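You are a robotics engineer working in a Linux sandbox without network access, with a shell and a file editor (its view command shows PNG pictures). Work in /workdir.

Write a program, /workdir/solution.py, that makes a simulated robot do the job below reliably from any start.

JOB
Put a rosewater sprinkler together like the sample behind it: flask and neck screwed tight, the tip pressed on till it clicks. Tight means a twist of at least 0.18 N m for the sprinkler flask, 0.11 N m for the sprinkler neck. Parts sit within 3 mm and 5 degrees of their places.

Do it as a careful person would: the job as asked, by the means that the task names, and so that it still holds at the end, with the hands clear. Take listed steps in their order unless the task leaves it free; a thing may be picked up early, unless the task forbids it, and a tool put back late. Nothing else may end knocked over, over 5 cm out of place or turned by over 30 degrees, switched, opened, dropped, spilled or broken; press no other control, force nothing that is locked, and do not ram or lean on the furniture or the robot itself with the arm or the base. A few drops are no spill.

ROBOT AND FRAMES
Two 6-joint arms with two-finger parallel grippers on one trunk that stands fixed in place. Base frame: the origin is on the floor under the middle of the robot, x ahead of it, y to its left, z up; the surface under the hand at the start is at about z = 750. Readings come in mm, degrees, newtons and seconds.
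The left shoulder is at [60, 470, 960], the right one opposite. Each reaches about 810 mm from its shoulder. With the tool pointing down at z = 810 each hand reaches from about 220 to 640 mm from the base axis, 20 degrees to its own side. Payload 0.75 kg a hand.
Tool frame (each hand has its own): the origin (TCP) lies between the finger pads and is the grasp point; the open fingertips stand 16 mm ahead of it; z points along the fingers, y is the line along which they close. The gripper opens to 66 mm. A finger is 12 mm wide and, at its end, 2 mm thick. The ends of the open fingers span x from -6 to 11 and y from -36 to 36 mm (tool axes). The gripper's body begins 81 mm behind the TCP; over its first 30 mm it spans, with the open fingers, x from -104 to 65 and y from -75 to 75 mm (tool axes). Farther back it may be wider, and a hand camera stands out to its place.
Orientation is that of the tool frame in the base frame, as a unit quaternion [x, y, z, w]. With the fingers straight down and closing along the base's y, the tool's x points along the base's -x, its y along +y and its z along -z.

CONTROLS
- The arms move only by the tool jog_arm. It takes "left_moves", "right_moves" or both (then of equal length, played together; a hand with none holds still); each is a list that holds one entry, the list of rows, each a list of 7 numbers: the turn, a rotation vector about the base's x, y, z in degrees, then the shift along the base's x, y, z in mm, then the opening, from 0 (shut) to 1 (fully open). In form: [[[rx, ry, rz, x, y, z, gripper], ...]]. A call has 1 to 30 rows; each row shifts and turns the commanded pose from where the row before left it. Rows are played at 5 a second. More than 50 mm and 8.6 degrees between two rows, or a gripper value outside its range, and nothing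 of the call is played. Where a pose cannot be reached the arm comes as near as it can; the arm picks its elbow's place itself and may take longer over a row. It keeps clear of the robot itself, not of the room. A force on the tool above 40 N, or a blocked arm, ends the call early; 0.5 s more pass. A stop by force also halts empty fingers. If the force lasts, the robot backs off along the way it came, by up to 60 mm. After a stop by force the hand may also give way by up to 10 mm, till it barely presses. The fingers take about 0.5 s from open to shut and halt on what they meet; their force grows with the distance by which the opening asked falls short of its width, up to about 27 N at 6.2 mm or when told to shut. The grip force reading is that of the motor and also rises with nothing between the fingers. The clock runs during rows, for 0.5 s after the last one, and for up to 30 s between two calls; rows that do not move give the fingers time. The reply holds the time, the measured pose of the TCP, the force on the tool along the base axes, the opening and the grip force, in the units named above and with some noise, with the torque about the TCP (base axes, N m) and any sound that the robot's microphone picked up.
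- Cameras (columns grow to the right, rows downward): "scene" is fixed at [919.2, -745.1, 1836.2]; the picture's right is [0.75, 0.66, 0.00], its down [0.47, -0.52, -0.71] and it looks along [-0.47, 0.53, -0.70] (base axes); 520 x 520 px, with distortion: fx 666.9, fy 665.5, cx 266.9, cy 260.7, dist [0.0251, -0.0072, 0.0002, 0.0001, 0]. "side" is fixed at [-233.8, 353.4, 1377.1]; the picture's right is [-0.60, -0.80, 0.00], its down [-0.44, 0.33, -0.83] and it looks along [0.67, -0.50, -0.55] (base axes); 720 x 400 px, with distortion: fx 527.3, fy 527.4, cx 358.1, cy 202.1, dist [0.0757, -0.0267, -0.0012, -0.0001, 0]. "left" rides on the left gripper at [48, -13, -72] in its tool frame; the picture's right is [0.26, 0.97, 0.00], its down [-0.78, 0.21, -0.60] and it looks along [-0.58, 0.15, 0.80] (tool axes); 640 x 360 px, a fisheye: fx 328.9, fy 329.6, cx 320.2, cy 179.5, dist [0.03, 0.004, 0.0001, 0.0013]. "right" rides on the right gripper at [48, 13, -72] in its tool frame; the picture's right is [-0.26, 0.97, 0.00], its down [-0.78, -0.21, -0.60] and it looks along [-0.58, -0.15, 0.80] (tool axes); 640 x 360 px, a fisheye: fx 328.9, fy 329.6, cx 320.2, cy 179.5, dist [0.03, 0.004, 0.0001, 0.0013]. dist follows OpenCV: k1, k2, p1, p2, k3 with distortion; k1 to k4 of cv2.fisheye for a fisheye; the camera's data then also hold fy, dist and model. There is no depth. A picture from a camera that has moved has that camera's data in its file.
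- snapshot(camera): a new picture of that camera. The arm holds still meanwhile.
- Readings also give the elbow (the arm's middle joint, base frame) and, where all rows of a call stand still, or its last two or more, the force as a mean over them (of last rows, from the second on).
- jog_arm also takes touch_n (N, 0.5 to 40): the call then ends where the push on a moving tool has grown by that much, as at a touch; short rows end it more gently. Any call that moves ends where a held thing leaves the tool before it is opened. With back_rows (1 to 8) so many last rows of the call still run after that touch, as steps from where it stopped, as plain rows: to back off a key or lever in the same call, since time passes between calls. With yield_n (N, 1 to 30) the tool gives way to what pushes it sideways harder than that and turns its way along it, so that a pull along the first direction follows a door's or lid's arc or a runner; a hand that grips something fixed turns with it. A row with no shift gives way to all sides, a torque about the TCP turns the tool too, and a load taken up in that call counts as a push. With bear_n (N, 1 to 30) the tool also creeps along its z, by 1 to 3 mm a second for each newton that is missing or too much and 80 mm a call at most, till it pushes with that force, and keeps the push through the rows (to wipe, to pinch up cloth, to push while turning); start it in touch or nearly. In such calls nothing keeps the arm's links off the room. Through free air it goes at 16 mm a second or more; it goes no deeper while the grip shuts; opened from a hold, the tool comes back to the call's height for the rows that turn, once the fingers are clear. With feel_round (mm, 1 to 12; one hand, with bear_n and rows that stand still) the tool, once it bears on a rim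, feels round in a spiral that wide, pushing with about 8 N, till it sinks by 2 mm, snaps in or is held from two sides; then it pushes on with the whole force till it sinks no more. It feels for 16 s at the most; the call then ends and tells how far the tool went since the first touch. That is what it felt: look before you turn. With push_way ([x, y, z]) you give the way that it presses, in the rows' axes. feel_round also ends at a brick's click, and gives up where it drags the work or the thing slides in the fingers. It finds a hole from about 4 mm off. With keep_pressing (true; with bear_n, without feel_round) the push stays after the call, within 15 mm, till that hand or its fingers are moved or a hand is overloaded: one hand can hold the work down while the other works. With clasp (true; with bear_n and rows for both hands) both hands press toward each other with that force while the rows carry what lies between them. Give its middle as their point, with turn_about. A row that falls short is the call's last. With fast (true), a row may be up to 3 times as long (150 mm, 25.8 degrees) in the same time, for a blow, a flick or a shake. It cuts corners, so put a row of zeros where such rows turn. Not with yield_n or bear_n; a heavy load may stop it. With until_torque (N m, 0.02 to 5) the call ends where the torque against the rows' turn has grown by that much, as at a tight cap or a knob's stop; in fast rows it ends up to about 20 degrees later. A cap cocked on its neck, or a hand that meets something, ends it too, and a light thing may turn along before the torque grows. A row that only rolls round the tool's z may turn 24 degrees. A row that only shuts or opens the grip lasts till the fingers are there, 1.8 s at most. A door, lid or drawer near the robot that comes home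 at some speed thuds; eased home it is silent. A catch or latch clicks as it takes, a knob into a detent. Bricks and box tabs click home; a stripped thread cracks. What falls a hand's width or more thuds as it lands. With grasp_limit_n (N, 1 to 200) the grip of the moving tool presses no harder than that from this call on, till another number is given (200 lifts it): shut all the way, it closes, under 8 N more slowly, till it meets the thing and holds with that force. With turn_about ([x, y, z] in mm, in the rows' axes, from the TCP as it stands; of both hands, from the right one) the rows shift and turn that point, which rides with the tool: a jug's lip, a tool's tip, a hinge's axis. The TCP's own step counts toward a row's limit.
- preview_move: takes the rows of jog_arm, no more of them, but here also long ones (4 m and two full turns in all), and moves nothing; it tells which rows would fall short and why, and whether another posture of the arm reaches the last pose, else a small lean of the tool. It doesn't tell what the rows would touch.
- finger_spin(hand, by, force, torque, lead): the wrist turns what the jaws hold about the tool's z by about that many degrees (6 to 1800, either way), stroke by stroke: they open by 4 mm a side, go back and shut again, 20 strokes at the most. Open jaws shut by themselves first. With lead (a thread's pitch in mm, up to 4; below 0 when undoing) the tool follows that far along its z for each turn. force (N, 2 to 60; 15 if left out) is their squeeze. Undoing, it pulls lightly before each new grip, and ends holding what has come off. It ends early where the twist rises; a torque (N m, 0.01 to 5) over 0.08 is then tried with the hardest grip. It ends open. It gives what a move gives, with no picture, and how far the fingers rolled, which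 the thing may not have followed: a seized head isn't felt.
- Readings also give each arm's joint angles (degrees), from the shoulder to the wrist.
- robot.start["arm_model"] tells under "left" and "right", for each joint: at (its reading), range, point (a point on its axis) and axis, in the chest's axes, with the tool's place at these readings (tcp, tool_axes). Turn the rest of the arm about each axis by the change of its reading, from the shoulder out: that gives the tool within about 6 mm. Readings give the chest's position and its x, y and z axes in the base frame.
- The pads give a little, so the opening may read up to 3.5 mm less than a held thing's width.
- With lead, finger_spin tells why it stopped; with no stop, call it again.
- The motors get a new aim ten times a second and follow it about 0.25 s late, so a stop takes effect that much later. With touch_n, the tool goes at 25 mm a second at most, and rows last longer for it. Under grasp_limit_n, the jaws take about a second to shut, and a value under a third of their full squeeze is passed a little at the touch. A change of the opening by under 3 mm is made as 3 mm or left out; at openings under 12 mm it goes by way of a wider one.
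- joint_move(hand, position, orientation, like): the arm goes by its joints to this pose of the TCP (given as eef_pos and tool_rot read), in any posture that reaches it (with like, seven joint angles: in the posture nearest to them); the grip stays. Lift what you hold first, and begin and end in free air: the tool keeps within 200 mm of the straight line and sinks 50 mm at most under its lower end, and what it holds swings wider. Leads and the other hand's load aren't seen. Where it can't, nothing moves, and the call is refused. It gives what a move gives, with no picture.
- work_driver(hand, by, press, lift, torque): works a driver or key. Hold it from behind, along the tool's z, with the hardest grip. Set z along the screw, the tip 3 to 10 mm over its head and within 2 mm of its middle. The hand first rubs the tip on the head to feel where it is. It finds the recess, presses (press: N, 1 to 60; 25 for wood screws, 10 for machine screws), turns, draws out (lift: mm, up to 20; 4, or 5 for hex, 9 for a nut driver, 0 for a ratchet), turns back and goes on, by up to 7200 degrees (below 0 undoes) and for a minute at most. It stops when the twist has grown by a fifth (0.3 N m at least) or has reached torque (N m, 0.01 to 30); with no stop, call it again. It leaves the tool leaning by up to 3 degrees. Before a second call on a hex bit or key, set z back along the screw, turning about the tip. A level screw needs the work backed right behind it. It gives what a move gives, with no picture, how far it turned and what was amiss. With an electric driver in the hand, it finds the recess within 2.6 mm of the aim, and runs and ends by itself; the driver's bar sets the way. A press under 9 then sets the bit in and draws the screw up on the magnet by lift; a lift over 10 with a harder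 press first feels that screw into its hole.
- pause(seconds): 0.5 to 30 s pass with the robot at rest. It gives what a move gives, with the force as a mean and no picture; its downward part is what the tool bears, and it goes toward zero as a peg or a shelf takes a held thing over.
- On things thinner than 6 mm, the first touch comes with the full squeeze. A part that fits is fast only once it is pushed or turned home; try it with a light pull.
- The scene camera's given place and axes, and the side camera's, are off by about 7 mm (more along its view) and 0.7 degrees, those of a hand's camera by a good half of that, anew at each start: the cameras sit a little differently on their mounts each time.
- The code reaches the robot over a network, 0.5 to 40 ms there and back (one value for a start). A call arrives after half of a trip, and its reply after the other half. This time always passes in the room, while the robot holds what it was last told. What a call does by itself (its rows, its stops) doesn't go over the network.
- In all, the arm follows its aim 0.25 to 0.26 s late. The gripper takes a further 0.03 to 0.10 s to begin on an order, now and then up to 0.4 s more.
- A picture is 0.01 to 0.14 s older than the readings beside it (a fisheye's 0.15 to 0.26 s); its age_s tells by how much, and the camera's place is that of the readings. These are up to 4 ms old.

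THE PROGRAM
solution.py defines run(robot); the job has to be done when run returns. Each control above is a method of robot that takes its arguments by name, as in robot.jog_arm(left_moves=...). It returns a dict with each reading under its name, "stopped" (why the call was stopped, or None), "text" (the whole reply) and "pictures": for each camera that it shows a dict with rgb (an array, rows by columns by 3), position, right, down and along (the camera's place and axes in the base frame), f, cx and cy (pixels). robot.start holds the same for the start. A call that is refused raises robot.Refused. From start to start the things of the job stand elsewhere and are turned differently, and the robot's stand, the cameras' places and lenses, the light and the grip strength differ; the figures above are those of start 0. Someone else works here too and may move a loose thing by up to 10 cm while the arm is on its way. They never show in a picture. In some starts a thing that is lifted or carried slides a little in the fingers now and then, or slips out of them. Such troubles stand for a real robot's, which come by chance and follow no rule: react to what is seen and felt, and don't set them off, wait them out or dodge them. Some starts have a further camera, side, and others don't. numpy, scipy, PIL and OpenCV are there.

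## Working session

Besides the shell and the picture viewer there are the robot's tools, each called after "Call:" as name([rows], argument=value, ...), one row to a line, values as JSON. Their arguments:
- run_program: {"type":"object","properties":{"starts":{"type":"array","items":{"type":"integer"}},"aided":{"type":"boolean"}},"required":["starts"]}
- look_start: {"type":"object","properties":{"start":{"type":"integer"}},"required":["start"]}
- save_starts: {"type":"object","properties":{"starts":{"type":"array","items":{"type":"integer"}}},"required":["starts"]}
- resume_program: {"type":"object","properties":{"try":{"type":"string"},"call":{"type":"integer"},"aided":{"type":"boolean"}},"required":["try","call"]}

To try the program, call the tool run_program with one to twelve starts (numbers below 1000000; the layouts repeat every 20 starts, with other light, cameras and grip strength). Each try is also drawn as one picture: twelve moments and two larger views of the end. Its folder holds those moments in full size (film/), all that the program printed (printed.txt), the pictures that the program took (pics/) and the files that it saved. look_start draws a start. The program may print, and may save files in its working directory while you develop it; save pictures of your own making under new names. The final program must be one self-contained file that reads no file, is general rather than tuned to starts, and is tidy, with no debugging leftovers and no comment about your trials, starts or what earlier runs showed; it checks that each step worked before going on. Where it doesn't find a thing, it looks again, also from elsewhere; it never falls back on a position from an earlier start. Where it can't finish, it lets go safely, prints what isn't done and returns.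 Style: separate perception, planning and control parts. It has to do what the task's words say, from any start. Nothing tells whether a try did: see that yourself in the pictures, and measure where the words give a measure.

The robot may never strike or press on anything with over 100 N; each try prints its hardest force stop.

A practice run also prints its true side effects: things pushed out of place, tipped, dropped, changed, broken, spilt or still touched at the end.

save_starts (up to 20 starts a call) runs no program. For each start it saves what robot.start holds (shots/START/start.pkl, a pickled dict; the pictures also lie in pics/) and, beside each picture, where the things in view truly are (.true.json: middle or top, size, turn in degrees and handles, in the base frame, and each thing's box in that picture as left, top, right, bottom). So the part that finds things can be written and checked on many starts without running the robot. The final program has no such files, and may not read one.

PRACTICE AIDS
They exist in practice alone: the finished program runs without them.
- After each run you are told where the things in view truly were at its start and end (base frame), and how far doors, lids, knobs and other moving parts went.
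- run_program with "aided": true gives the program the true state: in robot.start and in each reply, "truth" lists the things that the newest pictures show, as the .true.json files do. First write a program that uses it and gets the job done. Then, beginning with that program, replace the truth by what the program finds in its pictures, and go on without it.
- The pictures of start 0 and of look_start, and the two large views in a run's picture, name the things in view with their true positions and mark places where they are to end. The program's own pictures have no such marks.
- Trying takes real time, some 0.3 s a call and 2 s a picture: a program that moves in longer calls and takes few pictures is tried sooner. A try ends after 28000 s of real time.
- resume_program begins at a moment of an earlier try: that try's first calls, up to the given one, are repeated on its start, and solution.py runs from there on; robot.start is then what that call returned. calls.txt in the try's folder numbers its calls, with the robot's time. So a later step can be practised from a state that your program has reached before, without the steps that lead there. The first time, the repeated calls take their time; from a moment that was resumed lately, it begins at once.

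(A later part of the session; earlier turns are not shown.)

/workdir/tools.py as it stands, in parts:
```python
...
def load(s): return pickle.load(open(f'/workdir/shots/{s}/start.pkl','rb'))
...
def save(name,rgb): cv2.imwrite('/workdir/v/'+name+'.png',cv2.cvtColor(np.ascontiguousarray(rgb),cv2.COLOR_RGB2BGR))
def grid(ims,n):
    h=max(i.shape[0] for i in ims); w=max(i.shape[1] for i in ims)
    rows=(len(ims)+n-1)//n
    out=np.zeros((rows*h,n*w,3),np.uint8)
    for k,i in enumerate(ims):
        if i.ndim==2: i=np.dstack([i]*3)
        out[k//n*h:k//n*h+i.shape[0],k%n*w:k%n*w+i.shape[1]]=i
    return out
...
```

Call:
run_program(starts=[100,101,102,103,104,105,106,107,108,109], aided=true)

```text
start 100: the program ran to its end; ended at 29 s after 21 calls; force stops 0; side effects: none; picture: runs/029_start100/film.png
truly, at the start (base frame, mm): sprinkler foot middle [413.0, 57.0, 783.0], turned 80.0 degrees; copper bead middle [344.0, -173.0, 777.0], turned 89.0 degrees; green petal collar middle [376.0, 181.0, 775.0], turned 82.0 degrees; sprinkler flask middle [388.0, 270.0, 808.0], turned 82.0 degrees; sprinkler neck middle [343.0, -233.0, 811.0], turned 89.0 degrees; pierced sprinkler tip middle [344.0, -113.0, 776.0], turned 89.0 degrees; long peg board middle [344.0, -173.0, 764.0], turned -91.0 degrees; small peg board middle [382.0, 226.0, 764.0], turned -98.0 degrees; water jug middle [400.0, -400.0, 855.0], turned -70.0 degrees; sample sign middle [511.0, 54.0, 769.0], turned -65.0 degrees; sample sprinkler middle [674.0, 107.0, 879.0], turned 65.0 degrees
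truly, at the end (base frame, mm): sprinkler foot middle [413.0, 57.0, 783.0], turned 80.0 degrees; copper bead middle [344.0, -173.0, 777.0], turned 89.0 degrees; green petal collar middle [376.0, 181.0, 775.0], turned 82.0 degrees; sprinkler flask middle [388.0, 270.0, 808.0], turned 82.0 degrees; sprinkler neck middle [343.0, -233.0, 811.0], turned 89.0 degrees; pierced sprinkler tip middle [344.0, -113.0, 776.0], turned 89.0 degrees; water jug middle [400.0, -400.0, 855.0], turned -70.0 degrees; small peg board middle [382.0, 226.0, 764.0], turned -98.0 degrees; long peg board middle [344.0, -173.0, 764.0], turned -91.0 degrees

start 101: the program ran to its end; ended at 29 s after 21 calls; force stops 0; side effects: none; picture: runs/029_start101/film.png
truly, at the start (base frame, mm): sprinkler foot middle [459.0, 1.0, 783.0], turned 79.0 degrees; copper bead middle [363.0, -174.0, 777.0], turned 117.0 degrees; green petal collar middle [389.0, 185.0, 775.0], turned 70.0 degrees; sprinkler flask middle [419.0, 269.0, 808.0], turned 70.0 degrees; sprinkler neck middle [390.0, -228.0, 811.0], turned 117.0 degrees; pierced sprinkler tip middle [336.0, -121.0, 776.0], turned 117.0 degrees; small peg board middle [404.0, 227.0, 764.0], turned -110.0 degrees; sample sprinkler middle [629.0, 205.0, 879.0], turned 91.0 degrees; sample sign middle [582.0, 54.0, 769.0], turned -120.0 degrees; long peg board middle [363.0, -174.0, 764.0], turned -63.0 degrees; water jug middle [400.0, -400.0, 855.0], turned -70.0 degrees; white paper wrapper middle [721.0, 222.0, 751.0], its own corners [[725.0, 197.0, 750.0], [744.0, 233.0, 750.0], [717.0, 247.0, 750.0], [699.0, 212.0, 750.0]], 100% lying open; red and green broom middle [765.0, -71.0, 774.0], turned 16.0 degrees
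truly, at the end (base frame, mm): sprinkler foot middle [459.0, 1.0, 783.0], turned 79.0 degrees; copper bead middle [363.0, -174.0, 777.0], turned 117.0 degrees; green petal collar middle [389.0, 185.0, 775.0], turned 70.0 degrees; sprinkler flask middle [419.0, 269.0, 808.0], turned 70.0 degrees; sprinkler neck middle [390.0, -228.0, 811.0], turned 117.0 degrees; pierced sprinkler tip middle [336.0, -121.0, 776.0], turned 117.0 degrees; water jug middle [400.0, -400.0, 855.0], turned -70.0 degrees; small peg board middle [404.0, 227.0, 764.0], turned -110.0 degrees; long peg board middle [363.0, -174.0, 764.0], turned -63.0 degrees

start 102: the program ran to its end; ended at 30 s after 21 calls; force stops 0; side effects: none; picture: runs/029_start102/film.png
truly, at the start (base frame, mm): sprinkler foot middle [459.0, 79.0, 783.0], turned 96.0 degrees; copper bead middle [368.0, -118.0, 777.0], turned 117.0 degrees; green petal collar middle [406.0, 200.0, 775.0], turned 77.0 degrees; sprinkler flask middle [427.0, 288.0, 808.0], turned 77.0 degrees; sprinkler neck middle [395.0, -172.0, 811.0], turned 117.0 degrees; pierced sprinkler tip middle [341.0, -64.0, 776.0], turned 117.0 degrees; sample sprinkler middle [592.0, 290.0, 879.0], turned 84.0 degrees; small peg board middle [417.0, 244.0, 764.0], turned -103.0 degrees; sample sign middle [534.0, 130.0, 769.0], turned -80.0 degrees; long peg board middle [368.0, -118.0, 764.0], turned -63.0 degrees; water jug middle [400.0, -350.0, 855.0], turned -70.0 degrees; white paper wrapper middle [721.0, 272.0, 751.0], its own corners [[725.0, 247.0, 750.0], [744.0, 283.0, 750.0], [717.0, 297.0, 750.0], [699.0, 262.0, 750.0]], 100% lying open; red and green broom middle [765.0, -21.0, 774.0], turned 16.0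 degrees; black oil bottle middle [613.0, 566.0, 772.0], turned 58.0 degrees; lid middle [571.0, 593.0, 772.0], turned 58.0 degrees
truly, at the end (base frame, mm): sprinkler foot middle [459.0, 79.0, 783.0], turned 96.0 degrees; copper bead middle [368.0, -118.0, 777.0], turned 117.0 degrees; green petal collar middle [406.0, 200.0, 775.0], turned 77.0 degrees; sprinkler flask middle [427.0, 288.0, 808.0], turned 77.0 degrees; sprinkler neck middle [395.0, -172.0, 811.0], turned 117.0 degrees; pierced sprinkler tip middle [341.0, -64.0, 776.0], turned 117.0 degrees; water jug middle [400.0, -350.0, 855.0], turned -70.0 degrees; small peg board middle [417.0, 244.0, 764.0], turned -103.0 degrees; long peg board middle [368.0, -118.0, 764.0], turned -63.0 degrees; sample sprinkler middle [592.0, 290.0, 879.0], turned 84.0 degrees

start 103: the program ran to its end; ended at 29 s after 21 calls; force stops 0; side effects: none; picture: runs/029_start103/film.png
truly, at the start (base frame, mm): sprinkler foot middle [429.0, -29.0, 783.0], turned 103.0 degrees; copper bead middle [374.0, -192.0, 777.0], turned 96.0 degrees; green petal collar middle [332.0, 81.0, 775.0], turned 83.0 degrees; sprinkler flask middle [343.0, 171.0, 808.0], turned 83.0 degrees; sprinkler neck middle [380.0, -251.0, 811.0], turned 96.0 degrees; pierced sprinkler tip middle [368.0, -132.0, 776.0], turned 96.0 degrees; water jug middle [400.0, -450.0, 855.0], turned -70.0 degrees; small peg board middle [338.0, 126.0, 764.0], turned -97.0 degrees; long peg board middle [374.0, -192.0, 764.0], turned -84.0 degrees; sample sign middle [556.0, 58.0, 769.0], turned -68.0 degrees; sample sprinkler middle [654.0, 84.0, 879.0], turned 120.0 degrees
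truly, at the end (base frame, mm): sprinkler foot middle [429.0, -29.0, 783.0], turned 103.0 degrees; copper bead middle [374.0, -192.0, 777.0], turned 96.0 degrees; green petal collar middle [332.0, 81.0, 775.0], turned 83.0 degrees; sprinkler flask middle [343.0, 171.0, 808.0], turned 83.0 degrees; sprinkler neck middle [380.0, -251.0, 811.0], turned 96.0 degrees; pierced sprinkler tip middle [368.0, -132.0, 776.0], turned 96.0 degrees; water jug middle [400.0, -450.0, 855.0], turned -70.0 degrees; long peg board middle [374.0, -192.0, 764.0], turned -84.0 degrees; small peg board middle [338.0, 126.0, 764.0], turned -97.0 degrees

start 104: the program ran to its end; ended at 28 s after 21 calls; force stops 0; side effects: none; picture: runs/029_start104/film.png
truly, at the start (base frame, mm): sprinkler foot middle [462.0, -33.0, 783.0], turned 68.0 degrees; copper bead middle [350.0, -214.0, 777.0], turned 111.0 degrees; green petal collar middle [382.0, 145.0, 775.0], turned 57.0 degrees; sprinkler flask middle [431.0, 221.0, 808.0], turned 57.0 degrees; sprinkler neck middle [372.0, -270.0, 811.0], turned 111.0 degrees; pierced sprinkler tip middle [328.0, -159.0, 776.0], turned 111.0 degrees; long peg board middle [350.0, -214.0, 764.0], turned -69.0 degrees; small peg board middle [407.0, 183.0, 764.0], turned -123.0 degrees; water jug middle [400.0, -450.0, 855.0], turned -70.0 degrees; sample sign middle [527.0, 163.0, 769.0], turned -95.0 degrees
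truly, at the end (base frame, mm): sprinkler foot middle [462.0, -33.0, 783.0], turned 68.0 degrees; copper bead middle [350.0, -214.0, 777.0], turned 111.0 degrees; green petal collar middle [382.0, 145.0, 775.0], turned 57.0 degrees; sprinkler flask middle [431.0, 221.0, 808.0], turned 57.0 degrees; sprinkler neck middle [372.0, -270.0, 811.0], turned 111.0 degrees; pierced sprinkler tip middle [328.0, -159.0, 776.0], turned 111.0 degrees; water jug middle [400.0, -450.0, 855.0], turned -70.0 degrees; long peg board middle [350.0, -214.0, 764.0], turned -69.0 degrees; small peg board middle [407.0, 183.0, 764.0], turned -123.0 degrees; sample sign middle [527.0, 163.0, 769.0], turned -95.0 degrees

start 105: the program ran to its end; ended at 29 s after 21 calls; force stops 0; side effects: none; picture: runs/029_start105/film.png
truly, at the start (base frame, mm): sprinkler foot middle [413.0, -7.0, 783.0], turned 55.0 degrees; copper bead middle [452.0, -173.0, 777.0], turned 100.0 degrees; green petal collar middle [454.0, 113.0, 775.0], turned 87.0 degrees; sprinkler flask middle [459.0, 203.0, 808.0], turned 87.0 degrees; sprinkler neck middle [462.0, -232.0, 811.0], turned 100.0 degrees; pierced sprinkler tip middle [442.0, -114.0, 776.0], turned 100.0 degrees; long peg board middle [452.0, -173.0, 764.0], turned -80.0 degrees; water jug middle [400.0, -450.0, 855.0], turned -70.0 degrees; small peg board middle [456.0, 158.0, 764.0], turned -93.0 degrees; sample sign middle [548.0, 106.0, 769.0], turned -83.0 degrees
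truly, at the end (base frame, mm): sprinkler foot middle [413.0, -7.0, 783.0], turned 55.0 degrees; copper bead middle [452.0, -173.0, 777.0], turned 100.0 degrees; green petal collar middle [454.0, 113.0, 775.0], turned 87.0 degrees; sprinkler flask middle [459.0, 203.0, 808.0], turned 87.0 degrees; sprinkler neck middle [462.0, -232.0, 811.0], turned 100.0 degrees; pierced sprinkler tip middle [442.0, -114.0, 776.0], turned 100.0 degrees; water jug middle [400.0, -450.0, 855.0], turned -70.0 degrees; long peg board middle [452.0, -173.0, 764.0], turned -80.0 degrees; small peg board middle [456.0, 158.0, 764.0], turned -93.0 degrees

start 106: the program ran to its end; ended at 29 s after 21 calls; force stops 0; side effects: none; picture: runs/029_start106/film.png
truly, at the start (base frame, mm): sprinkler foot middle [417.0, 101.0, 783.0], turned 80.0 degrees; copper bead middle [433.0, -69.0, 777.0], turned 94.0 degrees; green petal collar middle [332.0, 236.0, 775.0], turned 54.0 degrees; sprinkler flask middle [385.0, 309.0, 808.0], turned 54.0 degrees; sprinkler neck middle [437.0, -129.0, 811.0], turned 94.0 degrees; pierced sprinkler tip middle [428.0, -10.0, 776.0], turned 94.0 degrees; long peg board middle [433.0, -69.0, 764.0], turned -86.0 degrees; water jug middle [400.0, -300.0, 855.0], turned -70.0 degrees; small peg board middle [358.0, 273.0, 764.0], turned -126.0 degrees; sample sign middle [551.0, 272.0, 769.0], turned -80.0 degrees; sample sprinkler middle [683.0, 199.0, 879.0], turned 119.0 degrees
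truly, at the end (base frame, mm): sprinkler foot middle [417.0, 101.0, 783.0], turned 80.0 degrees; copper bead middle [433.0, -69.0, 777.0], turned 94.0 degrees; green petal collar middle [332.0, 236.0, 775.0], turned 54.0 degrees; sprinkler flask middle [385.0, 309.0, 808.0], turned 54.0 degrees; sprinkler neck middle [437.0, -129.0, 811.0], turned 94.0 degrees; pierced sprinkler tip middle [428.0, -10.0, 776.0], turned 94.0 degrees; water jug middle [400.0, -300.0, 855.0], turned -70.0 degrees; small peg board middle [358.0, 273.0, 764.0], turned -126.0 degrees; sample sign middle [551.0, 272.0, 769.0], turned -80.0 degrees; long peg board middle [433.0, -69.0, 764.0], turned -86.0 degrees

start 107: the program ran to its end; ended at 29 s after 21 calls; force stops 0; side effects: none; picture: runs/029_start107/film.png
truly, at the start (base frame, mm): sprinkler foot middle [410.0, 48.0, 783.0], turned 68.0 degrees; copper bead middle [347.0, -108.0, 777.0], turned 93.0 degrees; green petal collar middle [324.0, 192.0, 775.0], turned 98.0 degrees; sprinkler flask middle [312.0, 281.0, 808.0], turned 98.0 degrees; sprinkler neck middle [350.0, -168.0, 811.0], turned 93.0 degrees; pierced sprinkler tip middle [344.0, -48.0, 776.0], turned 93.0 degrees; sample sprinkler middle [518.0, 254.0, 879.0], turned 94.0 degrees; small peg board middle [318.0, 237.0, 764.0], turned -82.0 degrees; long peg board middle [347.0, -108.0, 764.0], turned -87.0 degrees; sample sign middle [547.0, 78.0, 769.0], turned -111.0 degrees; water jug middle [350.0, -400.0, 855.0], turned -70.0 degrees; white paper wrapper middle [671.0, 222.0, 751.0], its own corners [[675.0, 197.0, 750.0], [694.0, 232.0, 750.0], [667.0, 247.0, 750.0], [649.0, 211.0, 750.0]], 100% lying open; red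 and green broom middle [715.0, -71.0, 774.0], turned 16.0 degrees; black oil bottle middle [564.0, 516.0, 772.0], turned 58.0 degrees; lid middle [521.0, 543.0, 772.0], turned 58.0 degrees
truly, at the end (base frame, mm): sprinkler foot middle [410.0, 48.0, 783.0], turned 68.0 degrees; copper bead middle [347.0, -108.0, 777.0], turned 93.0 degrees; green petal collar middle [324.0, 192.0, 775.0], turned 98.0 degrees; sprinkler flask middle [312.0, 281.0, 808.0], turned 98.0 degrees; sprinkler neck middle [350.0, -168.0, 811.0], turned 93.0 degrees; pierced sprinkler tip middle [344.0, -48.0, 776.0], turned 93.0 degrees; water jug middle [350.0, -400.0, 855.0], turned -70.0 degrees; small peg board middle [318.0, 237.0, 764.0], turned -82.0 degrees; sample sprinkler middle [518.0, 254.0, 879.0], turned 94.0 degrees; long peg board middle [347.0, -108.0, 764.0], turned -87.0 degrees

start 108: the program ran to its end; ended at 28 s after 21 calls; force stops 0; side effects: none; picture: runs/029_start108/film.png
truly, at the start (base frame, mm): sprinkler foot middle [569.0, 9.0, 783.0], turned 86.0 degrees; copper bead middle [518.0, -178.0, 777.0], turned 128.0 degrees; green petal collar middle [447.0, 102.0, 775.0], turned 95.0 degrees; sprinkler flask middle [440.0, 192.0, 808.0], turned 95.0 degrees; sprinkler neck middle [555.0, -225.0, 811.0], turned 128.0 degrees; pierced sprinkler tip middle [480.0, -131.0, 776.0], turned 128.0 degrees; small peg board middle [443.0, 147.0, 764.0], turned -85.0 degrees; long peg board middle [518.0, -178.0, 764.0], turned -52.0 degrees; water jug middle [500.0, -450.0, 855.0], turned -70.0 degrees; sample sign middle [676.0, 41.0, 769.0], turned -82.0 degrees; sample sprinkler middle [736.0, 165.0, 879.0], turned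 76.0 degrees
truly, at the end (base frame, mm): sprinkler foot middle [569.0, 9.0, 783.0], turned 86.0 degrees; copper bead middle [518.0, -178.0, 777.0], turned 128.0 degrees; green petal collar middle [447.0, 102.0, 775.0], turned 95.0 degrees; sprinkler flask middle [440.0, 192.0, 808.0], turned 95.0 degrees; sprinkler neck middle [555.0, -225.0, 811.0], turned 128.0 degrees; pierced sprinkler tip middle [480.0, -131.0, 776.0], turned 128.0 degrees; water jug middle [500.0, -450.0, 855.0], turned -70.0 degrees; small peg board middle [443.0, 147.0, 764.0], turned -85.0 degrees; long peg board middle [518.0, -178.0, 764.0], turned -52.0 degrees

start 109: the program ran to its end; ended at 29 s after 21 calls; force stops 0; side effects: none; picture: runs/029_start109/film.png
truly, at the start (base frame, mm): sprinkler foot middle [402.0, 141.0, 783.0], turned 70.0 degrees; copper bead middle [401.0, -61.0, 777.0], turned 81.0 degrees; green petal collar middle [391.0, 270.0, 775.0], turned 91.0 degrees; sprinkler flask middle [389.0, 360.0, 808.0], turned 91.0 degrees; sprinkler neck middle [391.0, -120.0, 811.0], turned 81.0 degrees; pierced sprinkler tip middle [410.0, -2.0, 776.0], turned 81.0 degrees; long peg board middle [401.0, -61.0, 764.0], turned -99.0 degrees; water jug middle [350.0, -300.0, 855.0], turned -70.0 degrees; small peg board middle [390.0, 315.0, 764.0], turned -89.0 degrees; sample sprinkler middle [573.0, 327.0, 879.0], turned 113.0 degrees; sample sign middle [526.0, 193.0, 769.0], turned -104.0 degrees
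truly, at the end (base frame, mm): sprinkler foot middle [402.0, 141.0, 783.0], turned 70.0 degrees; copper bead middle [401.0, -61.0, 777.0], turned 81.0 degrees; green petal collar middle [391.0, 270.0, 775.0], turned 91.0 degrees; sprinkler flask middle [389.0, 360.0, 808.0], turned 91.0 degrees; sprinkler neck middle [391.0, -120.0, 811.0], turned 81.0 degrees; pierced sprinkler tip middle [410.0, -2.0, 776.0], turned 81.0 degrees; water jug middle [350.0, -300.0, 855.0], turned -70.0 degrees; small peg board middle [390.0, 315.0, 764.0], turned -89.0 degrees; sample sprinkler middle [573.0, 327.0, 879.0], turned 113.0 degrees; sample sign middle [526.0, 193.0, 769.0], turned -104.0 degrees; long peg board middle [401.0, -61.0, 764.0], turned -99.0 degrees
```

```bash
cd /workdir && export OMP_NUM_THREADS=1 && python - <<'E'
from tools import *
ims=[]
for s in (100,103,106,108):
    S,L=pickle.load(open(f'runs/029_start{s}/log.pkl','rb')); sn=[r['pictures'][k['camera']]['rgb'] for n,k,r in L if n=='snapshot']
    ims+=[cv2.resize(sn[i],None,fx=.75,fy=.75,interpolation=cv2.INTER_AREA) for i in(0,1,4,5)]
save('a',grid(ims,4))
E
```

```text
(no output)
```

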